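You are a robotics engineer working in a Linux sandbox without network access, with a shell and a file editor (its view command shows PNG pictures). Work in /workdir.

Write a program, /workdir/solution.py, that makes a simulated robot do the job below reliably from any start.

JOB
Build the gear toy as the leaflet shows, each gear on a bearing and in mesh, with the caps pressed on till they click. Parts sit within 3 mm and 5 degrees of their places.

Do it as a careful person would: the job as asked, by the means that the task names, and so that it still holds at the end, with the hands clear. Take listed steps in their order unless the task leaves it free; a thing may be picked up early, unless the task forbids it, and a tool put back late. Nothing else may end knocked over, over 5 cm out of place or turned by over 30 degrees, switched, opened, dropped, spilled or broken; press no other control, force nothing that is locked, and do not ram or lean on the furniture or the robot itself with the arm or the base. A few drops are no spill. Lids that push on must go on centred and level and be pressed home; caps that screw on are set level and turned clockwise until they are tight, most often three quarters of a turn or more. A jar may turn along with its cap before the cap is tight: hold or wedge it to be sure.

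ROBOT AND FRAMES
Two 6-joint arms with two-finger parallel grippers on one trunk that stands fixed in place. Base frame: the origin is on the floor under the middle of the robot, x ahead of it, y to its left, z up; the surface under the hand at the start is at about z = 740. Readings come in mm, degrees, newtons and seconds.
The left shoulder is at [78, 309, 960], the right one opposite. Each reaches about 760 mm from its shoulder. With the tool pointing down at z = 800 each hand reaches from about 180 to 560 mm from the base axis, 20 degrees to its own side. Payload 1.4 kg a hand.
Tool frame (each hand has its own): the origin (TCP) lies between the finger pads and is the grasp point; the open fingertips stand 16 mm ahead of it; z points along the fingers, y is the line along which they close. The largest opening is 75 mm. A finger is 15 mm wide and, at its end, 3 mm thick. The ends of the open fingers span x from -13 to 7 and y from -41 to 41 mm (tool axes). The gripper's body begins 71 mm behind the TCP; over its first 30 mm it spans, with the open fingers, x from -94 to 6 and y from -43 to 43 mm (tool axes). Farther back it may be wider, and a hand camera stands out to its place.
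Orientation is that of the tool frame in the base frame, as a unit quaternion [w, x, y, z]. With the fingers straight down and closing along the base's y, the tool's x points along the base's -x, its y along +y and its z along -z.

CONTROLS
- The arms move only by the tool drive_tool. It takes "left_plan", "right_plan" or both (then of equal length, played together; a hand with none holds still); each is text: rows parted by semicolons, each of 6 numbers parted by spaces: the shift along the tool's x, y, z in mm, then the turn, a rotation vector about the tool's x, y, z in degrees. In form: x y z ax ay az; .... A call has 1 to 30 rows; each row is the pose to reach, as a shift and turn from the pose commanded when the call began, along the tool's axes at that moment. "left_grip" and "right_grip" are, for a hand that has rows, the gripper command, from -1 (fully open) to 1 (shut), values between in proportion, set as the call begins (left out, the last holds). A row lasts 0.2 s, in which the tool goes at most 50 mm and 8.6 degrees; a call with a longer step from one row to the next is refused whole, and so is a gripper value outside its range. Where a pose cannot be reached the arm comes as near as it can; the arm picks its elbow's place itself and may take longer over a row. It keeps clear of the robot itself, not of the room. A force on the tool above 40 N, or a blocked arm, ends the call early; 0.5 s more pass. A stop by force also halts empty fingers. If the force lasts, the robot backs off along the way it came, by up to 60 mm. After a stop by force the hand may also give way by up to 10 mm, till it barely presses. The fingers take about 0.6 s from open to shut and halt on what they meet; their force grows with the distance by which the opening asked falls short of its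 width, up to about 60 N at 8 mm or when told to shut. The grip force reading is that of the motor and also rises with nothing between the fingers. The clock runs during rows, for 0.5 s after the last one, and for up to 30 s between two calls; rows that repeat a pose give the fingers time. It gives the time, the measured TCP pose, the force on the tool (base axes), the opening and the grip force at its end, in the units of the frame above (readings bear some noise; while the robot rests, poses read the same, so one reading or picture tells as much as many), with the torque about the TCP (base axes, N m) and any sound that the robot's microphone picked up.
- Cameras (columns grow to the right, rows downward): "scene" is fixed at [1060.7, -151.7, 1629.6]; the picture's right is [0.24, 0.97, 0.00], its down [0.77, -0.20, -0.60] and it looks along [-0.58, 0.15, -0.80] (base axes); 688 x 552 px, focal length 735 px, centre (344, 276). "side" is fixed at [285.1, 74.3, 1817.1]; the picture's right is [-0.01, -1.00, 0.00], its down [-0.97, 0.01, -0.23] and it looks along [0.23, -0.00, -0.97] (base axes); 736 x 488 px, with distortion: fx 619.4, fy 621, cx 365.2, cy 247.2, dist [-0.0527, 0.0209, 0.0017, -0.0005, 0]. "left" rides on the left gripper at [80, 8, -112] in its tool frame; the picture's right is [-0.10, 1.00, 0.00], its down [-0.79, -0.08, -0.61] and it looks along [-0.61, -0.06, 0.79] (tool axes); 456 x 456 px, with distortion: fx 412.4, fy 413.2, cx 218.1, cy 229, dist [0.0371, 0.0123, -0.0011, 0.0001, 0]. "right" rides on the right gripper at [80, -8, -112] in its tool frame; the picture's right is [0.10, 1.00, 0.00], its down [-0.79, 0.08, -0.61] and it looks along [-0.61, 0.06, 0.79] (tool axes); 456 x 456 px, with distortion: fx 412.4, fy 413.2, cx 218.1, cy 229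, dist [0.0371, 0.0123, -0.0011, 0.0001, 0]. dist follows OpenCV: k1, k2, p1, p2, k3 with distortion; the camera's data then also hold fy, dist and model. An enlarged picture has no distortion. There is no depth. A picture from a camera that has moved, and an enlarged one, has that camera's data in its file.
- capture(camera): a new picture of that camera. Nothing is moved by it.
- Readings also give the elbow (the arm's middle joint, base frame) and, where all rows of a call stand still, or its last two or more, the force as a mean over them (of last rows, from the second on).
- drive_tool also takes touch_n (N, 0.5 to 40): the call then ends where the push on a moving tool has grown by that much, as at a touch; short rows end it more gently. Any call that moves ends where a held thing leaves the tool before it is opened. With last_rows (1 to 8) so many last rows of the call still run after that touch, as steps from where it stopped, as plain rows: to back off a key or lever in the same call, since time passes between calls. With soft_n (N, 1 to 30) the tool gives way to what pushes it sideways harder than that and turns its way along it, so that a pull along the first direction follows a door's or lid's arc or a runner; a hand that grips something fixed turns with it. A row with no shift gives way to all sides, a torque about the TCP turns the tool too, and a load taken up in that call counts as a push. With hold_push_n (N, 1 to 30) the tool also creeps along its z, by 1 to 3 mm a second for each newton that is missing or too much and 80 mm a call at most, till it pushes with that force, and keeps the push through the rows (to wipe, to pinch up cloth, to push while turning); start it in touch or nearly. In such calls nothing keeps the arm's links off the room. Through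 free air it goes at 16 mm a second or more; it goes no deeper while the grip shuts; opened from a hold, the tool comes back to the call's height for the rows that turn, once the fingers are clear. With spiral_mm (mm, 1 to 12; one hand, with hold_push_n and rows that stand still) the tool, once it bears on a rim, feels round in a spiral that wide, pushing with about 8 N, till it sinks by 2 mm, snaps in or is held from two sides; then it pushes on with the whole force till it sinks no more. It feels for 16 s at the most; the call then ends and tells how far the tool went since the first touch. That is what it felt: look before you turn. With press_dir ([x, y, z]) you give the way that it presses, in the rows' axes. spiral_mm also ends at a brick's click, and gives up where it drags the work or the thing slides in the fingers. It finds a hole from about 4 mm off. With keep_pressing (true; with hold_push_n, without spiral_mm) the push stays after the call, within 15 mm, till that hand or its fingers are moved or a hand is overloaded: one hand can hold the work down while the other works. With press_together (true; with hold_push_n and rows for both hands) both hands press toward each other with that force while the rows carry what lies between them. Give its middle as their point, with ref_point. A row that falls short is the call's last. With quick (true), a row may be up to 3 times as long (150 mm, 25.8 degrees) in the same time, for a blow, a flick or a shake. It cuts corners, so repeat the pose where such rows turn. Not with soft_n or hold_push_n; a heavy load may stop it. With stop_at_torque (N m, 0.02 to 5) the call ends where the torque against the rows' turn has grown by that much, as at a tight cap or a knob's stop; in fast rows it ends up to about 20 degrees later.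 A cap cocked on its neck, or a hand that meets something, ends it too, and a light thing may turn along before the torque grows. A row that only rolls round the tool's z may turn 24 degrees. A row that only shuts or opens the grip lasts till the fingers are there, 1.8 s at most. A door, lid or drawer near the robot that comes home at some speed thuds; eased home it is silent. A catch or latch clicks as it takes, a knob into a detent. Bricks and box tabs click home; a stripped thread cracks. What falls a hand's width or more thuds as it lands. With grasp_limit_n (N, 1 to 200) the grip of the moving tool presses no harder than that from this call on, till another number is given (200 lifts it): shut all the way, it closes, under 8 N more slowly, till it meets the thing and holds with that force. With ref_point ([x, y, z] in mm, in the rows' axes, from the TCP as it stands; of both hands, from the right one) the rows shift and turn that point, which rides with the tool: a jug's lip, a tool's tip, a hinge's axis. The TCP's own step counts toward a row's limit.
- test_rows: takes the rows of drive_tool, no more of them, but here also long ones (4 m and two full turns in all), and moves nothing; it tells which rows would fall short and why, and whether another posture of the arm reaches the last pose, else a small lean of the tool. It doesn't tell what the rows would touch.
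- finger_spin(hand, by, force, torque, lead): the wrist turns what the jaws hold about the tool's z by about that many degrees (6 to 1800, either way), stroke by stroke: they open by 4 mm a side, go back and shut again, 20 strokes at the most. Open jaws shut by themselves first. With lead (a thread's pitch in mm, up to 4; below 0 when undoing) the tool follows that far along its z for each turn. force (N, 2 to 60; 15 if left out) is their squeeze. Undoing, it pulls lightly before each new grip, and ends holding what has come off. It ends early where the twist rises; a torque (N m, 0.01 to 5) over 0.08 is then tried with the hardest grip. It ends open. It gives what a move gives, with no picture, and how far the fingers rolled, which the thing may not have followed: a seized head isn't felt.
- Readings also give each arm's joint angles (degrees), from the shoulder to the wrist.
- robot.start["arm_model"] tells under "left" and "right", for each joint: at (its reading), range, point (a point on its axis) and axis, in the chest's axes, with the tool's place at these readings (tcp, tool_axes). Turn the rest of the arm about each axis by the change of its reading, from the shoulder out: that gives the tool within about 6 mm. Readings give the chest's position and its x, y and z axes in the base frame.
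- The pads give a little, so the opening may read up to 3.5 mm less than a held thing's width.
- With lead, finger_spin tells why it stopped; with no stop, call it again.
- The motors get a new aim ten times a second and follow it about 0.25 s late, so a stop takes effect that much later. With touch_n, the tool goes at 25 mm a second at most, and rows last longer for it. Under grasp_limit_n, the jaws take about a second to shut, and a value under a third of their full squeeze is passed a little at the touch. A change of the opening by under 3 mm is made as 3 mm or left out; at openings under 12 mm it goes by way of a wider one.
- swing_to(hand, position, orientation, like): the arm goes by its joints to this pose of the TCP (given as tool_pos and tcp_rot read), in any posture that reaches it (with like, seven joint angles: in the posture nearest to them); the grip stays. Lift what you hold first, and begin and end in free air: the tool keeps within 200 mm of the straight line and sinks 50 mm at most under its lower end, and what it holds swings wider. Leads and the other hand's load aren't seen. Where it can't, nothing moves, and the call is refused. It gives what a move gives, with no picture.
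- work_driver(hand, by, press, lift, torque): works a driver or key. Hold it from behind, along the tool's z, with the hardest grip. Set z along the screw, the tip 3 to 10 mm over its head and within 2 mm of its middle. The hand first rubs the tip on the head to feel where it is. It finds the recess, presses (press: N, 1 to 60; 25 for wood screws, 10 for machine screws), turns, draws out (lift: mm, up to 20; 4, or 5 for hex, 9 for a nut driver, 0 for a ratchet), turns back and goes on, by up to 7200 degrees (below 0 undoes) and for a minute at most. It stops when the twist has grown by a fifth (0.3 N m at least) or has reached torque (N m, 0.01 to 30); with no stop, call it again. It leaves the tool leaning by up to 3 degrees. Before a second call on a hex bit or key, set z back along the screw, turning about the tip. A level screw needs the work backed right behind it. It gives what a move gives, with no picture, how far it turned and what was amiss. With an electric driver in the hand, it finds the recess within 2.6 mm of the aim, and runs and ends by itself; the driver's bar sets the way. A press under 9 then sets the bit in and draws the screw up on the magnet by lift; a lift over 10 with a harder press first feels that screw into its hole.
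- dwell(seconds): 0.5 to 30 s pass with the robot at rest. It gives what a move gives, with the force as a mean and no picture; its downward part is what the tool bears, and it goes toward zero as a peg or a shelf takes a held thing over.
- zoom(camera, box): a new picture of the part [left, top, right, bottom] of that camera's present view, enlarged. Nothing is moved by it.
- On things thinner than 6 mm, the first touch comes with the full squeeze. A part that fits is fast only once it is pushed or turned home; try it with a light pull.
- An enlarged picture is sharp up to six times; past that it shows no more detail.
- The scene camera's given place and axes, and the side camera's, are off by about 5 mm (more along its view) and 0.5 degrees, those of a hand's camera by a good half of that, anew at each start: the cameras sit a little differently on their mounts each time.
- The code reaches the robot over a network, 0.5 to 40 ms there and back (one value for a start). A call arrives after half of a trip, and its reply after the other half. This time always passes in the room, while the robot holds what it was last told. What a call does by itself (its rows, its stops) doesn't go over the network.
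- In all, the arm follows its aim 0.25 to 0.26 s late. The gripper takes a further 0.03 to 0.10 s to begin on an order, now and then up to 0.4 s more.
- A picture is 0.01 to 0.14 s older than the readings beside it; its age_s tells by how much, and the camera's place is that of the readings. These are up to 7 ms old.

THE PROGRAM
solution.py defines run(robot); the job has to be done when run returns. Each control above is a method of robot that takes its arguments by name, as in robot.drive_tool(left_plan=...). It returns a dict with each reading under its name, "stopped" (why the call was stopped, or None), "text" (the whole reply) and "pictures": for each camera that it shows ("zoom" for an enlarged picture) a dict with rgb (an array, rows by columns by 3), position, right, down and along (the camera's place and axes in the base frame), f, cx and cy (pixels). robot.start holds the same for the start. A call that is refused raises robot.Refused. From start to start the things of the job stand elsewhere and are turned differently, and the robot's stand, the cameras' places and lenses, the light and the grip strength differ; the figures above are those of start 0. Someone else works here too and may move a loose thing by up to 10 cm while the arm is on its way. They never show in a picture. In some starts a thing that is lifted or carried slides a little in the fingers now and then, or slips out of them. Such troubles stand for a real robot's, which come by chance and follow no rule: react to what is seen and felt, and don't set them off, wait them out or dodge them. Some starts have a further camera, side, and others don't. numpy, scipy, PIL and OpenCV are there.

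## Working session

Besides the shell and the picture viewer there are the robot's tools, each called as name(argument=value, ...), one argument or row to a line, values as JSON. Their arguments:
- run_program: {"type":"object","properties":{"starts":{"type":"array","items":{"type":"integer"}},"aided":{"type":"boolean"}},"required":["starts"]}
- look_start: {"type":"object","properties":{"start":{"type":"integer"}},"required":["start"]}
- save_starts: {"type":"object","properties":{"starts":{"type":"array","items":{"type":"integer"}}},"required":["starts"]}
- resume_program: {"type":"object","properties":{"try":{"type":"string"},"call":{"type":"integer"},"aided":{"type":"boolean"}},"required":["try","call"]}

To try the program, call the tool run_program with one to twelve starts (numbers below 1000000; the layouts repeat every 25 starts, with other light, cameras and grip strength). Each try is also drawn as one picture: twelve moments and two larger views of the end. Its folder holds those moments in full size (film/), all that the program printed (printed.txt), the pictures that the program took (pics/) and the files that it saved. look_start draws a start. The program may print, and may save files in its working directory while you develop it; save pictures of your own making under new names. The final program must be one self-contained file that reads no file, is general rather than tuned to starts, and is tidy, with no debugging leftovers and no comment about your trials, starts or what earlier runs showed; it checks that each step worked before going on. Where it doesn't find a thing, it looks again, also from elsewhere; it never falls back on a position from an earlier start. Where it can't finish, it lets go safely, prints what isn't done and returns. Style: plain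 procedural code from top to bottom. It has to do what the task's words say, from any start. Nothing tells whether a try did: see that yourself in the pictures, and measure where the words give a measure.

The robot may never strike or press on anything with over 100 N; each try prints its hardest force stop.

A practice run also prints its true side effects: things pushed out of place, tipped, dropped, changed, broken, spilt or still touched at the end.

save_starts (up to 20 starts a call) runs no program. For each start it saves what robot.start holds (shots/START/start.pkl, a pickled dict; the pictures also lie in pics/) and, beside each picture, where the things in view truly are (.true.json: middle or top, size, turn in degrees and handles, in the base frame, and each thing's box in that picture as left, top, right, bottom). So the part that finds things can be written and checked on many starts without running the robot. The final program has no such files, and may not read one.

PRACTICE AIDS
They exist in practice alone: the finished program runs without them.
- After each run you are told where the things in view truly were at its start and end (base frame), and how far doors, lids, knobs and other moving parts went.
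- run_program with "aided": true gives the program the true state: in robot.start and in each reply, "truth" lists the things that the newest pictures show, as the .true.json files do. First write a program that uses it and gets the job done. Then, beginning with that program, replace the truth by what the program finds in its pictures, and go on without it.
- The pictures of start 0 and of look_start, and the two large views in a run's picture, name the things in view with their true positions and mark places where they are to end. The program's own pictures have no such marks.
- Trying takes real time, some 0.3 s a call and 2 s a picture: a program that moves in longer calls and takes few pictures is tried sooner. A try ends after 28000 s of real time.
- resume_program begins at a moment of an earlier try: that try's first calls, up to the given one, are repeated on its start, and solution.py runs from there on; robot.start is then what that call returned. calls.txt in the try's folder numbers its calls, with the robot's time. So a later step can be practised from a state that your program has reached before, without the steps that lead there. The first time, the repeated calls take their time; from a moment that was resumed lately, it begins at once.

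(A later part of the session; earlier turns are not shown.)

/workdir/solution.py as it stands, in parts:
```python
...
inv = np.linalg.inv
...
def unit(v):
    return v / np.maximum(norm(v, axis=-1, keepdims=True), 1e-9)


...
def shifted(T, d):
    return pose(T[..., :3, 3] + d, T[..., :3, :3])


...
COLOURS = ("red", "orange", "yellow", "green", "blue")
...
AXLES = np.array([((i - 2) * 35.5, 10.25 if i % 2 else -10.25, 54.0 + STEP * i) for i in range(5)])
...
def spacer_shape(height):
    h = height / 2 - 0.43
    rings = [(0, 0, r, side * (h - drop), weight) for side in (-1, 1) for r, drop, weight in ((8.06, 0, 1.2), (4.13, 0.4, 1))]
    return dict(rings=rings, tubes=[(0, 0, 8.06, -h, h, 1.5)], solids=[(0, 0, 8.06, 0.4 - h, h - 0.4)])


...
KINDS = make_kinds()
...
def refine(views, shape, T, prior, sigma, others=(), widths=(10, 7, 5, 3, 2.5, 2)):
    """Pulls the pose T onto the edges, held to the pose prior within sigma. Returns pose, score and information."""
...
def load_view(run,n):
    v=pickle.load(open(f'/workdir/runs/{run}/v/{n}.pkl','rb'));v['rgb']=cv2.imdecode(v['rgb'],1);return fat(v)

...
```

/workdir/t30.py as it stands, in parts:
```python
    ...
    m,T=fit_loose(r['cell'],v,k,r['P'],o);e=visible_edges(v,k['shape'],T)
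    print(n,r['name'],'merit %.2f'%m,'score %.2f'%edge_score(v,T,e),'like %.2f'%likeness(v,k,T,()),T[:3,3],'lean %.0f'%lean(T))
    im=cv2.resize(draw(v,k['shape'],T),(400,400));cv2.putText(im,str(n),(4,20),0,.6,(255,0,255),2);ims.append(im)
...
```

```bash
cd /workdir; cat src/j_thread.py src/k_base.py src/l_job.py; cat devlib.py full.py
```

```text
# ---------------------------------------------------------------- putting parts on the axles

PUSH_LIMIT = 33.0
STIFFNESS, FLEX = 2.1, 0.16


def seat_of(cell, name, axle):
    """Where a part belongs, in the frame of the base. A gear is turned so that it meshes with the one before."""
    kind, spin = KINDS[name], 0.0
    bottom = COLLAR_TOP + {"spacer": 0, "bearing": STEP * axle, "gear": STEP * axle + 2, "cap": STEP * axle + 28.5}[kind["sort"]]
    if kind["sort"] == "gear" and axle:
        before = next(part for part in cell["fitted"] if part["name"] == COLOURS[axle - 1] + " gear")
        line = heading(AXLES[axle] - AXLES[axle - 1])
        spin = line + 180 + WHEEL_PITCH / 2 - wrap(heading(before["seat"][:3, 0]) - line, PINION_PITCH) * WHEEL_PITCH / PINION_PITCH
    return pose((*AXLES[axle, :2], bottom + kind["height"] / 2), euler("Z", spin))


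def see_toy(cell, views, reach, others=()):
    """Fits the base, with all that is on it, in the pictures."""
    shape, sigma = toy_shape(cell["fitted"]), (4, 4, 3, 1, 1, 2)
    T = search(views[0], shape, [cell["base"]], reach, sigma, others, 2)[0]
    T, score, _ = refine(views, shape, T, T, sigma, others, (7, 5, 3, 2.5, 2))
    if score < 0.4:
        raise Trouble("the base is not where it was")
    cell["base"] = T


def holding_at(cell, arm, seat, rise):
    """The tool pose, turned as little as can be, that holds the part so many mm above its seat."""
    part, target = arm["held"], cell["base"] @ shifted(seat, rise * UP)
    R = held_pose(arm)[:3, :3]
    R = turn_between(R[:, 2], target[:3, 2] * np.sign(R[2, 2])) @ R
    if part["sort"] == "gear":
        R = R @ euler("Z", wrap(heading(R.T @ target[:3, 0]), WHEEL_PITCH))
    return pose(target[:3, 3], R) @ inv(part["G"])


def sight(cell, arm, seat, reach=6):
    """Looks at the held part and the toy together. Returns where the part's lower end is, from its seat's."""
    see_toy(cell, [picture(arm), see_held(arm)], reach, held_blockers(arm))
    T = inv(cell["base"]) @ held_pose(arm)
    if 12 < lean(T) < 168:
        raise Trouble("the %s has tilted in the hand" % arm["held"]["name"])
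    return T[:3, 3] - seat[:3, 3] + (UP - T[:3, 2] * np.sign(T[2, 2])) * arm["held"]["height"] / 2


def line_up(cell, arm, seat, rise):
    """Brings the held part to so many mm straight above the seat, from above."""
    for within in (1.2, 1.2, 1.4, 1.7, 2.0):
        move(arm, holding_at(cell, arm, seat, rise + 6), 50, 3.0)
        target = holding_at(cell, arm, seat, rise)
        move(arm, target, 40, 2.0)
        if norm(sight(cell, arm, seat)[:2]) < within:
            return
        arm["trim"] = arm["trim"] + 0.5 * (target - arm["tool"])[:3, 3]


def start_on_axle(cell, arm, axle, seat):
    """Lowers the held part till the axle's tip is in its bore. Returns its height above the seat.

    The camera judges worst along its line of sight, so after a miss the part is tried nearer and farther."""
    part = arm["held"]
    to_tip = AXLES[axle, 2] - (seat[2, 3] - part["height"] / 2) - 5 * (part["sort"] == "gear")
    away = unit((inv(cell["base"]) @ arm["tool"] @ arm["mount"])[:3, 2] * (1, 1, 0))
    for farther in (0, 0, -1.4, 1.4, -2.8, 2.8):
        aim = shifted(seat, farther * away)
        line_up(cell, arm, aim, to_tip + 3)
        arm["idle_force"], base = arm["force"], cell["base"]
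        drive(arm, [aim_for(arm, holding_at(cell, arm, aim, to_tip - 7))], 20)
        miss = sight(cell, arm, seat)
        cell["base"] = base
        if norm(miss[:2]) < 4.5 and miss[2] < to_tip - (1.5 if part["sort"] == "bearing" else 4):
            return miss[2]
    raise Trouble("the %s does not go onto its axle" % part["name"])


def press(cell, arm, seat, rise):
    """Pushes the held part down its axle in steps, giving way sideways, and takes the load off again.

    Spacers and gears slide, and a gear is twisted where teeth meet. A bearing takes a firm push, a cap one that makes it
    click. Returns how far above the seat the part is felt to be."""
    sort, twists = arm["held"]["sort"], [-5, 10, -10, 5]

    def height():
        return arm["tool"][2, 3] + FLEX * max(arm["force"][2] - arm["idle_force"][2], 0)

    seated = height() - rise
    for _ in range(30):
        push, rise = arm["force"] - arm["idle_force"], height() - seated
        home = arm["clicked"] if sort == "cap" else rise < 2 and push[2] > 26 if sort == "bearing" else rise < 0.5 or (rise < 3 and push[2] > 5)
        if home or norm(arm["force"]) > PUSH_LIMIT:
            break
        if sort == "gear" and push[2] > 6 and twists:
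            pivot = pose(held_pose(arm)[:3, 3])
            drive(arm, [pivot @ pose(R=euler("Z", twists.pop())) @ inv(pivot) @ arm["aim"]], 20)
            continue
        step = min({"cap": 4, "bearing": 9}.get(sort, min(rise + 1.5, 8)), (PUSH_LIMIT + 4 - norm(arm["force"])) / STIFFNESS)
        if drive(arm, [shifted(arm["aim"], 0.4 * (push[2] > 10) * push * (1, 1, 0) - step * UP)], 25)["stopped"]:
            break
    rise = height() - seated
    if arm["force"][2] - arm["idle_force"][2] > 4:
        drive(arm, [shifted(as_read(arm, holding_at(cell, arm, seat, rise - 1)), arm["trim"])], 30)
    return rise


def find_on_axle(cell, arm, part, seat, rise):
    """Looks for the part on its axle, between the seat and where it was let go. Returns its pose in the base's frame."""
    for _ in range(3):
        middle = cell["base"] @ shifted(seat, max(rise, 0) / 2 * UP)
        views = [picture(arm), close_up(arm, part, middle, 14 + max(rise, 0) / 2)]
        try:
            see_toy(cell, views, 10, [(dict(solids=part["bulk"]), middle, 1.5 + max(rise, 0) / 2)])
        except Trouble:
            find_toy(cell, arm)
            continue
        others, sigma = toy_blockers(cell, 0.0), (0.4, 0.4, 3, 1, 1, 5)
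        spins = np.arange(4) * WHEEL_PITCH / 4 if part["sort"] == "gear" else [0]
        guesses = [cell["base"] @ seat @ pose((0, 0, z), euler("Z", spin)) for z in np.arange(0, max(rise, 0) + 8, 2.5) for spin in spins]
        T, score, _ = max((refine(views[1:], part["shape"], T, T, sigma, others) for T in guesses), key=lambda fit: fit[1])
        if part["sort"] == "gear":
            T, score, _ = turn_gear(views[1], part, T, sigma, others)
        found, eye = (apply(inv(cell["base"]), P) - seat[:3, 3] for P in (T[:3, 3], views[1]["T"][:3, 3]))
        found -= eye * (found[:2] @ eye[:2]) / (eye[:2] @ eye[:2])
        if score > 0.35 and likeness(views[1], part, T, others) > 0.4 and norm(found[:2]) < 2:
            return pose(seat[:3, 3] + found[2] * UP, euler("Z", heading((inv(cell["base"]) @ T)[:3, 0])))
        move(arm, shifted(arm["tool"], 15 * UP), 70)
    raise Trouble("the %s is not on its axle" % part["name"])


def thread(cell, arm, axle, seat):
    """Brings the held part over the axle, puts it on its seat and sees that it sits; if not, takes it again and presses on."""
    part = arm["held"]
    T, cost = best_setting(cell, height_maps(cell), arm, part, part["G"], part["width"], seat)
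    if cost == np.inf:
        return set_down(cell, arm, upright_ways(part))
    over_toy = cell["base"][2, 3] + AXLES[-1, 2] + 20 - (T @ part["G"])[2, 3] + part["height"] / 2
    travel(cell, arm, shifted(T, over_toy * UP))
    sight(cell, arm, seat, 14)
    arm["clicked"] = False
    rise = start_on_axle(cell, arm, axle, seat)
    for retries in (3, 2, 1, 0):
        rise = press(cell, arm, seat, rise)
        grasp = inv(cell["base"]) @ holding_at(cell, arm, seat, 0)
        let_go(arm, part["width"] + 9, 24)
        found = find_on_axle(cell, arm, part, seat, rise)
        rise = found[2, 3] - seat[2, 3]
        home = rise < 1.6 and (arm["clicked"] or part["sort"] != "cap")
        if home or not retries:
            break
        grasp = cell["base"] @ grasp
        grasp = shifted(grasp, (rise + lift_off_plate(cell, grasp)) * UP)
        try:
            travel_down(arm, grasp)
        except Trouble:
            break
        arm["idle_force"] = arm["force"]
        if not shut_on(arm, part, cell["base"] @ found, part["grip"]):
            let_go(arm, part["width"] + 9, 24)
            break
    cell["fitted"].append(dict(part, seat=pose(seat[:3, 3], found[:3, :3]), home=home))


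def travel_down(arm, T):
    move(arm, shifted(T, 20 * UP), 60, 3.0)
    move(arm, T, 40, 2.0)


# ---------------------------------------------------------------- finding the base again and drawing it nearer

def levelled(cell, T):
    return pose(np.r_[T[:2, 3], cell["table"] + MAT_THICKNESS], euler("Z", heading(T[:3, 0])))


def find_toy(cell, arm):
    """Looks from above for the base, which may have been shifted or turned."""
    start, shape = cell["base"], toy_shape(cell["fitted"])
    guesses = start @ pose(R=euler("Z", np.arange(-40, 41, 5)))
    for back, aside in ((130, 40), (190, 90), (80, 120), (150, -20)):
        poses = pose((max(start[0, 3] - back, 260), start[1, 3] + arm["side"] * aside, cell["table"] + 240), facing(0, np.arange(5, 50, 5)))
        travel(cell, arm, poses[np.argmax(reach_margin(arm, poses) > 6)])
        view = picture(arm)
        fits = [fit_base_from_afar(view, near, reach, shape, held_blockers(arm)) for near, reach in (([start], 12), (guesses, 120))]
        T, score, _ = max(fits, key=lambda fit: fit[1])
        if score > 0.45 and lean(T) < 10:
            cell["base"] = levelled(cell, T)
            return
    raise Trouble("the base is not to be seen")


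def base_place(cell):
    """The handiest pose well inside the mat to which the base can slide without touching anything."""
    start = cell["base"]
    places = np.array([(x, y, start[2, 3]) for x in range(440, 601, 10) for y in range(-120, 121, 10)])
    far = np.max([norm((places - arm["foot"])[:, :2], axis=1) for arm in cell["arms"].values()], 0)
    rim = np.concatenate([np.linspace(p, q, 20) for p, q in zip(PLATE, np.roll(PLATE, 1, 0))])
    rim = np.c_[rim, np.full(len(rim), 1.0)]
    maps = height_maps(cell, toy=False)[2:]
    for P in places[np.argsort(far + 0.5 * places[:, 0])]:
        way = pose(np.linspace(start[:3, 3], P, 12)[2:], start[:3, :3])
        if clearance(maps, way, rim).min() > -5 and floor_at(cell, apply(way[-1], rim + 14 * np.sign(rim))).min() > cell["table"]:
            return way[-1]
    return start


def slide_base(cell, shift):
    """Takes the base by two neighbouring axles and slides it along the mat. The pair is chosen so that it swings square, if at all."""
    maps, loose, best = height_maps(cell), height_maps(cell, toy=False), (np.inf,)
    tips, span = apply(cell["base"], AXLES), norm((AXLES[1] - AXLES[0])[:2]) + 8
    askew = wrap(heading(cell["base"][:3, 0]) - heading(cell["mat"][:3, 1]), 180)
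    for first in range(4):
        lever = np.cross(tips[first:first + 2].mean(0) - cell["base"][:3, 3], shift)[2]
        extra = ((askew + lever / 200) ** 2 + (lever / 200) ** 2) / 50
        R = np.concatenate([facing(heading(tips[first + 1] - tips[first]) + way, np.arange(0, 60, 2.5)) for way in (-90, 90)])
        for arm in cell["arms"].values():
            for depth in (40, 30, 20):
                poses = pose(tips[first:first + 2].mean(0) - depth * UP - R @ PAD, R)
                cost = rate(arm, maps, poses, span + 18) + rate(arm, loose, shifted(poses, shift), span + 18) + extra - depth / 10
                best = min(best, (cost.min(), arm, poses[cost.argmin()], depth), key=lambda plan: plan[0])
    if best[0] == np.inf:
        return
    _, arm, grasp, depth = best
    take_over(cell, arm)
    grasp = inv(cell["base"]) @ grasp
    T = cell["base"] @ grasp
    travel(cell, arm, shifted(T, (depth + 55) * UP - T[:3, 2] * (150, 150, 0)), span + 18)
    see_toy(cell, [picture(arm)], 15)
    move(arm, shifted(cell["base"] @ grasp, (depth + 55) * UP), 80)
    move(arm, shifted(cell["base"] @ grasp, (depth + 20) * UP), 50, 2.0)
    move(arm, cell["base"] @ grasp, 50, 2.0)
    set_fingers(arm, 0, grasp_limit_n=40)
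    start = arm["read"]
    for share in np.linspace(0, 1, 2 + int(norm(shift) / 15))[1:]:
        miss = offset(shifted(start, share * shift), arm["read"]) * (1, 1, 0, 0, 0, 1)
        if abs(arm["width"] - span) > 4 or drive(arm, [nudged(arm["aim"], miss)], 40)["stopped"]:
            break
    cell["base"] = shifted(cell["base"], (arm["read"] - start)[:3, 3] * (1, 1, 0))
    drive(arm, [arm["read"]], 40)
    let_go(arm, span + 18, depth + 40)
    find_toy(cell, arm)


def draw_base(cell):
    """Slides the base to where both arms work on it with ease."""
    for _ in range(3):
        shift = (base_place(cell) - cell["base"])[:3, 3]
        if norm(shift) > 25:
            slide_base(cell, shift)
# ---------------------------------------------------------------- the job

STEPS = ([(colour + " spacer", axle) for axle, colour in enumerate(COLOURS) if axle] + [("bearing", axle) for axle in range(5)]
         + [(colour + " gear", axle) for axle, colour in enumerate(COLOURS)] + [("cap", axle) for axle in range(5)])


def recover(cell):
    """After a mishap: lifts the hand, finds the base, sets down what is still held and looks for what was lost."""
    arm = max(cell["arms"].values(), key=lambda arm: norm((arm["tool"] - parking(cell, arm))[:3, 3]))
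    rest(arm)
    arm["trim"], P = np.zeros(3), arm["tool"][:3, 3]
    arm["mishaps"] = arm["mishaps"][-3:] + [arm["tool"]]
    if arm["held"] and arm["width"] < arm["held"]["width"] - 4:
        arm["held"] = None
    if not arm["held"]:
        set_fingers(arm, max(arm["width"], 20))
    drive(arm, [shifted(arm["read"], np.clip(cell["table"] + 200 - P[2], 0, 50) * UP)], 60)
    find_toy(cell, arm)
    if arm["held"]:
        set_down(cell, arm, upright_ways(arm["held"]))
    survey(cell, P)


def persist(cell, step, tries):
    """Repeats a step till it reports success, putting things right after each mishap."""
    trouble = None
    for _ in range(tries):
        try:
            if trouble:
                recover(cell)
            trouble = None
            if step():
                return
        except Trouble as mishap:
            trouble = mishap
            print("Trying again:", trouble)
    raise trouble or Trouble("the tries are used up")


def advance(cell, name, axle):
    """Makes the next move with a part of this name. True once it is on its axle."""
    cell["base"] = levelled(cell, cell["base"])
    if name not in [part["name"] for part in cell["loose"]]:
        survey(cell)
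    parts = [part for part in cell["loose"] if part["name"] == name]
    if not parts:
        cell["phantoms"] = []
        raise Trouble("no %s is to be found" % name)
    parts.sort(key=lambda part: (part["merit"] < SURE, attitude(part["T"]), norm(part["T"][:3, 3] - cell["base"][:3, 3])))
    seat, count = seat_of(cell, name, axle), len(cell["fitted"])
    plan = choose_move(cell, parts, seat)
    if not plan:
        forget(cell, parts[0])
        survey(cell, parts[0]["T"][:3, 3])
        raise Trouble("the %s is out of reach" % name)
    part, arm, grasp, width, goal = plan
    if pick(cell, arm, part, grasp, width):
        if goal is seat:
            thread(cell, arm, axle, seat)
        else:
            set_down(cell, arm, goal)
    return len(cell["fitted"]) > count


def clear_hands(cell):
    for arm in cell["arms"].values():
        if arm["held"]:
            set_down(cell, arm, upright_ways(arm["held"]))
        travel(cell, arm, parking(cell, arm), 75.0)
    return True


def run(robot):
    cell = dict(arms={hand: set_up_arm(robot, hand) for hand in HANDS}, table=740.0, loose=[], fitted=[], phantoms=[], pegs=None)
    try:
        calibrate(cell)
        find_ground(cell)
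        persist(cell, lambda: survey(cell) or True, 3)
        cell["pegs"] = [part["T"][:3, 3] for part in cell["loose"] if part["sort"] == "bearing"]
        persist(cell, lambda: draw_base(cell) or True, 4)
        for name, axle in STEPS:
            persist(cell, lambda: advance(cell, name, axle), 14)
    except Trouble as trouble:
        print("Stopped:", trouble)
    try:
        if "mat" in cell:
            persist(cell, lambda: clear_hands(cell), 3)
    except Trouble as trouble:
        print("The hands are not clear:", trouble)
    done = [part["home"] for part in cell["fitted"]] + [False] * len(STEPS)
    undone = ["%s on axle %d" % (name, axle + 1) for (name, axle), home in zip(STEPS, done) if not home]
    print("Not done: " + ", ".join(undone) if undone else "The gear toy is built.")
# development helpers, exec'd after the sources
import builtins,os,pickle,time,sys,traceback,copy
np.set_printoptions(precision=1,suppress=True,linewidth=190)
def draw(view,shape,T,others=(),im=None,col=(255,0,255),k=1.0):
    if im is None: im=cv2.resize(view['rgb'],None,fx=k,fy=k,interpolation=cv2.INTER_CUBIC)
    e=visible_edges(view,shape,T,others)
    for u in project(view,apply(T,e[:,:3])): cv2.circle(im,tuple(np.round((u+.5)*k-.5).astype(int).tolist()),1 if k>1.3 else 0,col,-1)
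    return im
def slim(view): return {k:v for k,v in view.items() if k not in('fields','coarse','blockers')}
def fat(view): return dict(view,fields={},blockers=[(hand_shape(view['width']),view['tool'],0.5)])
LOG=[None];CALLS=[0];SIMT=[0.];T0=time.time();NPIC=[0];LAST=[None]
def log(*a):
    if LOG[0] is None: LOG[0]=open('log.txt','w')
    builtins.print(f'[{CALLS[0]} {SIMT[0]:.0f}s p{NPIC[0]}]',*[round(float(x),2) if isinstance(x,(float,np.floating)) else x for x in a],file=LOG[0],flush=True)
class Spy:
    def __init__(s,r): s.r=r;s.start=r.start;s.Refused=r.Refused
    def __getattr__(s,n):
        f=getattr(s.r,n)
        def g(**k):
            CALLS[0]+=1;r=f(**k);SIMT[0]=r.get('t',SIMT[0]);NPIC[0]+=n=='zoom'
            if r.get('stopped'): log('STOPPED',r['stopped'])
            extra=[l for l in r['text'].split('\n') if any(w in l.lower() for w in ('sound','heard','click','thud','short','slip'))]
            if extra: log('TEXT',extra)
            LAST[0]=r
            return r
        return g
def bare(cell):
    c=dict(cell);c['arms']={h:{k:v for k,v in a.items() if k!='robot'} for h,a in cell['arms'].items()};return c
def checkpoint(cell,name):
    pickle.dump((bare(cell),CALLS[0]),open(f'cp_{name}.pkl','wb'));log('CHECKPOINT',name,f'real {time.time()-T0:.0f}')
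def restore(robot,path):
    cell,CALLS[0]=pickle.load(open(path,'rb'))
    cell.setdefault('phantoms',[])
    for a in cell['arms'].values(): a['robot']=robot;a.setdefault('mishaps',[]);a['trim']=a['trim'][:3]*0
    for l in ('loose','fitted'):
        for p in cell[l]: p.update(KINDS[p['name']]);p.setdefault('moves',0)
    return cell
def wrap_fn(name,after):
    f=globals()[name]
    def g(*a,**k):
        t=time.process_time();r=f(*a,**k);after(r,time.process_time()-t,*a,**k);return r
    globals()[name]=g
def tool_txt(T): return f'{T[:3,3]} yaw {heading(np.cross(T[:3,1],UP)):.0f} pitch {np.degrees(np.arctan2(T[:3,2]@unit(np.cross(T[:3,1],UP)),-T[2,2])):.0f}'
def part_txt(p): return f"{p['name']} {p['T'][:3,3]} lean {lean(p['T']):.0f} m {p['merit']:.2f}"
def hooks():
    os.makedirs('v',exist_ok=True)
    def keep(r,t,arm,*a):
        r['n']=NPIC[0];pickle.dump(dict(slim(r),hand=arm['hand'],mount=arm['mount'],rgb=cv2.imencode('.jpg',r['rgb'],[1,97])[1]),open(f'v/{NPIC[0]}.pkl','wb'))
    wrap_fn('picture',keep)
    wrap_fn('identify',lambda r,t,cell,view,P,names:log(' identify',P,names,'->',part_txt(r),f'cpu {t:.1f}'))
    wrap_fn('survey',lambda r,t,cell,*a:log('SURVEY missing',missing(cell),*['\n    '+part_txt(p) for p in cell['loose']]))
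    wrap_fn('choose_move',lambda r,t,cell,parts,seat:log('PLAN',part_txt(r[0]),r[1]['hand'],tool_txt(r[2]),'goal',r[4] if isinstance(r[4],tuple) else 'seat',f'cpu {t:.1f}') if r else checkpoint(cell,'reach'))
    wrap_fn('pick',lambda r,t,cell,arm,part,*a:log(' picked',r,part_txt(part),'w',arm['width'],'G',part.get('G',np.eye(4))[:3,3]))
    def rec(kind,cell,arm,part,T,seat): RECS.append(dict(kind=kind,n=(NPIC[0]-1,NPIC[0]),base=cell['base'],T=T,name=part['name'],seat=seat,fitted=[(p['name'],p['seat']) for p in cell['fitted']]));pickle.dump(RECS,open('recs.pkl','wb'))
    SC={}
    wrap_fn('refine',lambda r,t,views,shape,*a,**k:SC.__setitem__('toy' if 'hulls' in shape else 'part',max(r[1],0 if 'hulls' in shape else SC.get('part',0))))
    def sc(): s='sc %.2f %.2f'%(SC.get('toy',0),SC.get('part',0));SC.clear();return s
    def sighted(r,t,cell,arm,seat,*a):
        log('  sight',r,'tilt %.0f'%min(lean(inv(cell['base'])@held_pose(arm)),180-lean(inv(cell['base'])@held_pose(arm))),'F',arm['force'],'G',arm['held']['G'][:3,3],sc());rec('sight',cell,arm,arm['held'],held_pose(arm),seat)
    wrap_fn('sight',sighted)
    wrap_fn('fit_loose',lambda r,t,cell,view,kind,*a:'T' in kind and log('  look',r[0],'from plan',r[1][:3,3]-kind['T'][:3,3],'lean %.0f'%lean(r[1]),sc()[:0]))
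    def recfit(r,t,cell,view,kind,P,others):
        FITS.append(dict(n=view['n'],name=kind['name'],look='T' in kind,P=P,merit=r[0],T=r[1],cell=small(cell)));pickle.dump(FITS[-1],open('fits.pkl','ab'))
    wrap_fn('fit_loose',recfit)
    wrap_fn('base_place',lambda r,t,cell:os.path.exists('cp_0.pkl') or checkpoint(cell,'0'))
    def seated(r,t,cell,arm,part,seat,rise):
        log(' SEAT',part['name'],'rise',r[2,3]-seat[2,3],'felt',rise,'spin %.1f'%wrap(heading(r[:3,0])-heading(seat[:3,0]),WHEEL_PITCH),sc(),'base',cell['base'][:3,3],'%.0f'%heading(cell['base'][:3,0]));rec('seat',cell,arm,part,cell['base']@r,seat)
    wrap_fn('find_on_axle',seated)
    f=press
    def pressing(cell,arm,seat,rise):
        TRACE[:]=[arm];r=f(cell,arm,seat,rise);log('  press',rise,'->',r,'Fz',*TRACE[1:],'end',arm['force']);TRACE[:]=[];return r
    globals()['press']=pressing
    wrap_fn('drive',lambda r,t,arm,*a,**k:TRACE and TRACE.append(int(arm['force'][2])))
    wrap_fn('slide_base',lambda r,t,cell,shift:log('SLID',shift))
    wrap_fn('find_toy',lambda r,t,cell,arm:log('TOY',cell['base'][:3,3],heading(cell['base'][:3,0]),sc()))
    wrap_fn('base_place',lambda r,t,cell:log('BASE',cell['base'][:3,3],heading(cell['base'][:3,0]),'goal',r[:3,3],'mat',cell['mat'][:3,3]))
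    wrap_fn('find_ground',lambda r,t,cell:log('CAL',*[a['error'] for a in cell['arms'].values()],cell['table']))
    wrap_fn('thread',lambda r,t,cell,*a:checkpoint(cell,str(len(cell['fitted']))))
    g=Trouble.__init__
    def made(s,*a): g(s,*a);log('TROUBLE',*a,'at',' > '.join(f.name for f in traceback.extract_stack()[:-1] if f.name not in('g','<lambda>','persist','run','<module>','pressing','planning','_run_module_as_main','_run_code','made'))[-70:])
    Trouble.__init__=made
RECS=[];TRACE=[];FITS=[]
def small(cell):
    return dict({k:cell[k] for k in('base','mat','table','pegs')},**{l:[{k:p[k] for k in('name','T','seat','merit') if k in p} for p in cell[l]] for l in('loose','fitted')})
def load_fits(run):
    f=open(f'/workdir/runs/{run}/fits.pkl','rb');out=[]
    try:
        while 1: out.append(pickle.load(f))
    except EOFError: pass
    for r in out:
        for l in('loose','fitted'):
            for p in r['cell'][l]: p.update(KINDS[p['name']])
    return out
def load_view(run,n):
    v=pickle.load(open(f'/workdir/runs/{run}/v/{n}.pkl','rb'));v['rgb']=cv2.imdecode(v['rgb'],1);return fat(v)

def trace():
    e=sys.exc_info();return 'EXC '+repr(e[1])+' at '+' > '.join(f'{f.name}:{f.lineno}' for f in traceback.extract_tb(e[2]) if f.name!='g')
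real_run=run
def run(robot):
    robot=Spy(robot);hooks();said=[]
    globals()['print']=lambda *a:(said.append(' '.join(map(str,a))),log('PRINT',*a))
    try: real_run(robot)
    except Exception: log(trace());said.append(trace())
    log('END real %.0f'%(time.time()-T0));del globals()['print'];print(len(said)-1,said[-1][:200])
```

```bash
cd /workdir; cat t32.py; cat t33.py; cat t_id.py; cat lg.sh; cat show.py; cat bundle2.py; ls runs | tail -30
```

```text
from solution import *
run='035_start11';R=pickle.load(open(f'runs/{run}/recs.pkl','rb'));ims=[]
for r in R:
    if r['n'][1] in (65,73) :
        v=load_view(run,r['n'][1]);k=KINDS[r['name']];T=r['T'];u=unit(T[:3,3]-v['T'][:3,3])
        for d in (-3,0,3,6):
            T2,s,_=refine([v],k['shape'],shifted(T,d*u),shifted(T,d*u),(2.5,2.5,2.5,3,3,3),widths=(7,5,3,2.5,2));print(r['n'],d,'%.2f'%s,(T2[:3,3]-T[:3,3])@u)
        im=draw(v,k['shape'],T,k=1.0);im=draw(v,toy_shape([dict(KINDS[n],seat=s) for n,s in r['fitted']]),r['base'],im=im,col=(0,255,0));ims.append(cv2.resize(im,(700,700)))
cv2.imwrite('m1.png',np.hstack(ims)[...,::-1])
run='035_start4';r=[r for r in load_fits(run) if r['n']==72][0];print(r['P'],r['cell']['mat'][:3,3],len(blockers_near(r['cell'],r['P'])))
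from solution import *
ims=[]
for run in ('035_start11','035_start3','035_start10'):
  R=pickle.load(open(f'runs/{run}/recs.pkl','rb'));seen=set()
  for r in R:
    if r['kind']=='sight' and r['name'] in('yellow spacer','green spacer') and r['name'] not in seen:
        seen.add(r['name']);v=load_view(run,r['n'][1]);k=KINDS[r['name']];T=r['T'];s=np.sign(T[2,2]);P=apply(T,(0,0,s*k['height']/2));uv=project(v,P);w=11*v['f']/norm(P-v['T'][:3,3])
        M=np.array([[250/w,0,250-uv[0]*250/w],[0,250/w,170-uv[1]*250/w]]);im=cv2.warpAffine(v['rgb'],M,(500,340),flags=cv2.INTER_CUBIC);ims.append(np.uint8(255*(im/255.)**.6))
cv2.imwrite('m1.png',np.vstack([np.hstack(ims[:3]),np.hstack(ims[3:])])[...,::-1])
from solution import *
import sys,re,glob
from multiprocessing import Pool
def job(a):
    run,n,P,names,m0,cell=a;v=load_view(run,n);p=identify(cell,v,P,names);return run,n,p['name'],m0,p['merit'],p['T']
J=[]
for run in sys.argv[1:]:
    txt=open(f'runs/{run}/log.txt').read();seen=set()
    m=re.search(r'BASE \[(.*?)\] (\S+) goal.*mat \[(.*?)\]',txt);B=np.array(m[1].split(),float)
    cell=dict(base=pose(B,euler('Z',float(m[2]))),mat=pose(np.array(m[3].split(),float)),table=B[2]-9,loose=[],fitted=[],pegs=None)
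    for m in re.finditer(r"p(\d+)\]\s+identify \[(.*?)\] (\[.*?\]) -> (.*) \[(.*?)\] lean (\d+) m (\S+)",txt):
        P=np.array(m[2].split(),float);key=(m[4],tuple(np.round(P[:2]/8)),round(float(m[7]),1))
        if .1<float(m[7])<.72 and key not in seen: seen.add(key);J.append((run,int(m[1]),P,eval(m[3]),float(m[7]),cell))
print(len(J))
with Pool(2) as P: R=P.map(job,J)
pickle.dump(R,open('id.pkl','wb'))
print(' | '.join('%s %d %s %.2f>%.2f %.0f %.0f l%.0f'%(run[:3]+run[9:],n,name.replace(' spacer','S').replace(' gear','G'),m0,m,*T[:2,3],lean(T)) for run,n,name,m0,m,T in R if max(m,m0)>.33 and (m<.6 or m0<.45)))
#!/bin/sh
# lg.sh RUN [pattern-to-drop]
grep -v '^    [a-z]* *[a-z]* \[' /workdir/runs/$1/log.txt | grep -Ev "${2:-held True}" | sed 's/ cpu [0-9.]*//; s/  */ /g; s/\[ /[/g' | cut -c1-${3:-150}
import sys
from solution import *
from mont import mont
run=sys.argv[1];ims=[]
for n in sys.argv[2:]:
    im=load_view(run,n)['rgb'];im=cv2.resize(im,(400,400),interpolation=cv2.INTER_AREA);cv2.putText(im,n,(4,16),0,.6,(255,0,255),2);ims.append(im)
mont(ims,min(4,len(ims)),'m1.png')
from recs import *
from multiprocessing import Pool
import solution as S
P0=dict(a=108.5,b=48.3,cr=13.5,ch=1.2,zt=16.,zb=5.,chb=0.0,doty=-39.64,dotr=5.22,tip=2.58,ar=3.84,cham=2.18,top=54.1,col=8.2,colz=17.1,
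 sr=7.87,sd=.46,sr2=7.31,sb=4.07,sbd=.68,sh=0.,
 br=11.,bz=3.03,b1=8.91,b1z=3.56,b2=5.94,b2z=3.14,b3=4.06,b3z=3.0)
def plate(a,b,r): return np.array([(sx*(a-r)+r*np.cos(t),sy*(b-r)+r*np.sin(t)) for k,(sx,sy) in enumerate([(1,1),(-1,1),(-1,-1),(1,-1)]) for t in np.radians(90*k+np.linspace(0,90,4))])
def shapes(p,fitted,name):
    s=dict(rings=[],tubes=[],lines=[],solids=[])
    for i in range(5):
        x,y,top=(i-2)*35.507,(10.25 if i%2 else -10.25),p['top']+11*i
        s['rings']+=[(x,p['doty'],p['dotr'],p['zt']+.1,1.5),(x,y,p['tip'],top,1.5),(x,y,p['ar'],top-p['cham'],1),(x,y,p['col'],p['colz'],.5)]
        s['tubes']+=[(x,y,p['ar'],p['colz'],top-p['cham'],1)];s['solids']+=[(x,y,p['ar'],16,top-p['cham']),(x,y,p['tip'],16,top)]
    pts=[]
    for d,z,w in((p['ch'],p['zt'],.4),(0,p['zt']-p['ch'],.4),(0,p['zb'],1)):
        o=plate(p['a']-d,p['b']-d,p['cr']-d);s['lines']+=[((*u,z),(*v,z),w) for u,v in zip(o,np.roll(o,1,0))];pts+=[(*u,z) for u in o]
    s['hulls']=[hull(pts)]
    def own(name):
        k=KINDS[name]
        if k['sort']=='spacer':
            h=k['height']/2+p['sh']
            return dict(rings=[(0,0,r,sd*(h-d),w) for sd in(-1,1) for r,d,w in((p['sr'],p['sd'],1),(p['sr2'],0,.4),(p['sb'],p['sbd'],1))],tubes=[(0,0,p['sr'],p['sd']-h,h-p['sd'],1.5)],solids=[(0,0,p['sr'],.7-h,h-.7)])
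        return dict(rings=[(0,0,r,sd*z,w) for sd in(-1,1) for r,z,w in((p['br'],p['bz'],1),(p['b1'],p['b1z'],1),(p['b2'],p['b2z'],1),(p['b3'],p['b3z'],.7))],tubes=[(0,0,p['br'],-p['bz'],p['bz'],1.5)],solids=[(0,0,p['br'],-3,3)])
    for f in fitted:
        if f['sort']=='bearing' and f['axle']==0: s['solids'].append((*f['seat'][:2,3],12,16,30));continue
        for key,items in own(f['name']).items():
            for x,y,r,*rest in items:
                hs=1 if key=='rings' else 2
                s[key].append((*f['seat'][:2,3],r,*np.add(rest[:hs],f['seat'][2,3]+p['colz']-17.1),*rest[hs:]))
    return s,own(name)
KEYS=list(P0)
def lin(args):
    r,p,width=args
    name,axle=STEPS[r['k']];sh=shapes(p,r['fitted'],name);dsh=[shapes(dict(p,**{k:p[k]+1e-4}),r['fitted'],name) for k in KEYS]
    n=len(KEYS);H=np.zeros((12+n,12+n));g=np.zeros(12+n);cost=[]
    for vi,v in enumerate(r['views']):
        for w,(T,oth) in enumerate(((r['B'],[(dict(solids=KINDS[name]['bulk']),r['T'],1.)]),(r['T'],[(sh[0],r['B'],0.)]))):
            if w and not vi: continue
            eye=v['T'][:3,3];sp=5.*max(norm(T[:3,3]-eye),60)/v['f'];e=edge_points(sh[w],apply(inv(T),eye),sp);P=apply(T,e[:,:3])
            m=(np.abs((e[:,3:6]@T[:3,:3].T*unit(P-eye)).sum(1))<.99)&in_sight(v,P,[(sh[w],T,-.12),*oth])
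            if m.sum()<8: continue
            miss,wt,sl=match_edges(v,T,e[m],width);J=np.zeros((m.sum(),12+n));J[:,6*w:6*w+6]=sl
            for j,d in enumerate(dsh):
                e2=edge_points(d[w],apply(inv(T),eye),sp)
                if e2.shape==e.shape: J[:,12+j]=((e2[m,:3]-e[m,:3])@T[:3,:3].T/1e-4*sl[:,:3]).sum(1)
            wt=wt/(1+(miss/(width/3))**2)**2*(1 if vi==0 else .5);H+=J.T@(J*wt[:,None]);g+=J.T@(wt*miss);cost.append(edge_score(v,T,e[m]))
    H[:12,:12]+=np.eye(12)*.02
    if r['on']:
        B,T=r['B'],r['T'];ax=np.array([(axle-2)*35.507,10.25 if axle%2 else -10.25,0]);d=T[:3,3]-apply(B,ax)
        rows=[(0,0.,300 if KINDS[name]['sort']=='bearing' else 20),(1,0.,300 if KINDS[name]['sort']=='bearing' else 20)]
        if r['seated']: rows.append((2,p['colz']+KINDS[name]['height']/2+11*axle*(name=='bearing'),100))
        for a,goal,wt in rows:
            u=B[:3,a];J=np.zeros(12+n);J[6:9]=u;J[:3]=-u;J[3:6]=-np.radians(np.cross(T[:3,3]-B[:3,3],u))
            if a==2: J[12+KEYS.index('colz')]=-1
            H+=wt*np.outer(J,J);g+=wt*J*(goal-d@u)
    return H,g,np.mean(cost)
def work(a): return lin((RECS[a[0]]|a[1],a[2],a[3]))
if __name__=='__main__':
    RECS=parse('017_start0',0)+parse('018_start0',2)+parse('021_start0',4)+parse('022_start0',4)
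    B0=pose((444,-9,747.5),restore(None,'/workdir/runs/018_start0/cp_3.pkl')['base'][:3,:3]);keep=[]
    for r in RECS:
        name,axle=STEPS[r['k']];r['views']=vs=[load_view(r['run'],n) for n in r['n']];seat=seat_of(None,name,axle)
        sh,own=shapes(P0,r['fitted'],name)
        T=vs[0]['tool']@r['G'] if r['G'] is not None else B0@seat
        oth=[(dict(solids=KINDS[name]['bulk']),T,1.5)]
        B=search(vs[0],sh,[B0],10,(4,4,3,1,1,2),oth,3)[0];r['B'],s,_=refine(vs,sh,B,B,(10,10,10,3,3,3),oth,(7,5,3,2.5,2))
        if r['G'] is None: T=r['B']@seat
        r['T'],s2,_=search(vs[1],own,[T],5,(4,4,4,3,3,3),[(sh,r['B'],0)])
        to_tip=AXLES[axle,2]-seat[2,3]+KINDS[name]['height']/2
        r['on']=r['miss'][2]<to_tip-7;r['seated']=r['G'] is None and r['k']!=4
        if s>.5 and s2>.5: keep.append(r)
        for v in vs: edge_field(v,.9);edge_field(v,1.6)
    print(len(RECS),len(keep));RECS=keep;p=dict(P0);n=len(KEYS)
    with Pool(os.cpu_count()) as pool:
        for width in (7,7,6,5,4,4,3,3,3,2.5,2.5,2.5,2,2,2,2):
            out=pool.map(work,[(i,dict(B=r['B'],T=r['T']),p,width) for i,r in enumerate(RECS)])
            A=np.eye(n)*3.;b=np.array([(P0[k]-p[k])*.5 for k in KEYS])
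            for H,g,c in out: X=np.linalg.solve(H[:12,:12],np.c_[H[:12,12:],g[:12]]);A+=H[12:,12:]-H[12:,:12]@X[:,:n];b+=g[12:]-H[12:,:12]@X[:,n]
            dp=np.linalg.solve(A,b)
            for r,(H,g,c) in zip(RECS,out):
                x=np.linalg.solve(H[:12,:12],g[:12]-H[:12,12:]@dp);r['B']=nudged(r['B'],x[:6]);r['T']=nudged(r['T'],x[6:])
            for k,d in zip(KEYS,dp): p[k]+=d
    print(np.mean([o[2] for o in out]),{k:round(float(v),2) for k,v in p.items()})
    res=[]
    for r in RECS:
        if r['on']:
            name,axle=STEPS[r['k']];sh,own=shapes(p,r['fitted'],name);vs=r['views']
            B,s,_=refine(vs,sh,r['B'],r['B'],(10,10,10,3,3,3),[(dict(solids=KINDS[name]['bulk']),r['T'],1.5)],(7,5,3,2.5,2))
            T,s2,_=refine(vs[1:],own,r['T'],r['T'],(10,10,10,3,3,3),[(sh,B,0)],(7,5,3,2.5,2))
            print(r['run'][:3],r['n'][1],name,(inv(B)@T)[:3,3]-seat_of(None,name,axle)[:3,3],round(s,2),round(s2,2),'was',r['miss'])
    pickle.dump((p,[{k:v for k,v in r.items() if k!='views'} for r in RECS]),open('b2.pkl','wb'))
020_start6
021_start0
022_start0
023_start0
024_start0
025_start0
026_start2
027_start2
028_start0
028_start1
028_start4
028_start5
028_start8
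028_start9
029_start4
030_start4
031_start4
032_start4
033_start1
033_start9
034_start9
035_start0
035_start10
035_start11
035_start12
035_start3
035_start4
035_start6
035_start7
035_start8
```

```bash
cd /workdir; cat > t34.py <<'E'
from solution import *
from multiprocessing import Pool
import glob
def shp(height,v):
    h=height/2
    if v==0: return KINDS['orange spacer']['shape'] and spacer_shape(height)
    R={1:((8.0,.45,1.2),(7.6,0,.8),(5.0,0,1),(4.1,.9,.4)),2:((8.0,.45,1.2),(5.0,0,1),(4.1,.9,.5)),3:((7.95,.35,1.2),(4.9,0,1)),4:((8.06,.43,1.2),(4.13,.83,.6),(4.9,0,.8))}[v]
    r=R[0][0];d=R[0][1]
    return dict(rings=[(0,0,a,s*(h-b),w) for s in(-1,1) for a,b,w in R],tubes=[(0,0,r,d-h,h-d,2)],solids=[(0,0,r,.8-h,h-.8)])
def job(a):
    run,r=a;v=load_view(run,r['n'][1]);k=KINDS[r['name']];T=r['T'];u=unit(T[:3,3]-v['T'][:3,3]);out=[]
    for var in range(5):
        s=shp(k['height'],var);F=[]
        for d in (0,-4,4,8):
            T2,sc,_=refine([v],s,shifted(T,d*u),shifted(T,d*u),(2.5,2.5,2.5,3,3,3),widths=(7,5,3,2.5,2));F.append((sc,T2))
        out.append(F)
    return run,r,out
J=[(run.split('/')[1],r) for run in sorted(glob.glob('runs/03[35]_*')) for r in (pickle.load(open(run+'/recs.pkl','rb')) if os.path.exists(run+'/recs.pkl') else []) if r['kind']=='sight' and 'spacer' in r['name']]
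print(len(J))
with Pool(2) as P: R=P.map(job,J)
pickle.dump(R,open('sp.pkl','wb'))
E
time python3 t34.py
cat > t35.py <<'E'
from solution import *
R=pickle.load(open('sp.pkl','rb'))
for var in range(5):
  for multi in (0,1):
    E=[];S=[];G={}
    for run,r,out in R:
        F=out[var];sc,T=max(F,key=lambda f:f[0]) if multi else F[0]
        k=KINDS[r['name']];ax=COLOURS.index(k['colour']);X=inv(r['base'])@T;low=X[:3,3]-X[:3,2]*np.sign(X[2,2])*k['height']/2;S.append(sc)
        v=pickle.load(open(f'runs/{run}/v/{r["n"][1]}.pkl','rb'))
        G.setdefault((run,r['name']),[]).append((inv(v['T'])@T)[2,3])
        if low[2]<AXLES[ax,2]-5:
            away=unit((inv(r['base'])@v['T'])[:3,2]*(1,1,0))[:2];d=low[:2]-AXLES[ax,:2];E.append((d@away,np.cross(away,d)))
    E=np.array(E);print(var,multi,len(E),'mean',E.mean(0).round(2).tolist(),'sd',E.std(0).round(2).tolist(),'score %.2f'%np.mean(S),'depth sd %.2f'%np.mean([np.std(g) for g in G.values()]),'max',np.abs(E).max(0))
E
python3 t35.py 2>&1 | grep -v Warn
```

```text
194
  away=unit((inv(r['base'])@v['T'])[:3,2]*(1,1,0))[:2];d=low[:2]-AXLES[ax,:2];E.append((d@away,np.cross(away,d)))
0 0 38 mean [0.53, 0.01] sd [0.82, 0.3] score 0.72 depth sd 0.37 max [2.  1.4]
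0 1 37 mean [0.93, -0.01] sd [1.78, 0.22] score 0.75 depth sd 0.71 max [8.5 0.9]
1 0 35 mean [0.21, -0.02] sd [0.56, 0.28] score 0.75 depth sd 0.26 max [1.5 1.3]
1 1 36 mean [0.47, -0.01] sd [1.17, 0.22] score 0.78 depth sd 0.59 max [5.  0.9]
2 0 36 mean [0.03, -0.02] sd [0.68, 0.28] score 0.73 depth sd 0.40 max [2.  1.3]
2 1 35 mean [0.26, -0.01] sd [1.24, 0.24] score 0.75 depth sd 0.70 max [6.2 1. ]
3 0 36 mean [-0.05, -0.02] sd [0.75, 0.29] score 0.77 depth sd 0.42 max [2.8 1.4]
3 1 36 mean [0.3, 0.01] sd [1.56, 0.22] score 0.79 depth sd 0.54 max [7.3 0.9]
4 0 38 mean [0.46, -0.01] sd [0.85, 0.3] score 0.72 depth sd 0.34 max [2.  1.4]
4 1 37 mean [0.67, 0.0] sd [1.34, 0.22] score 0.75 depth sd 0.62 max [5.9 0.9]
real	0m18.058s
user	0m33.911s
sys	0m0.866s
```

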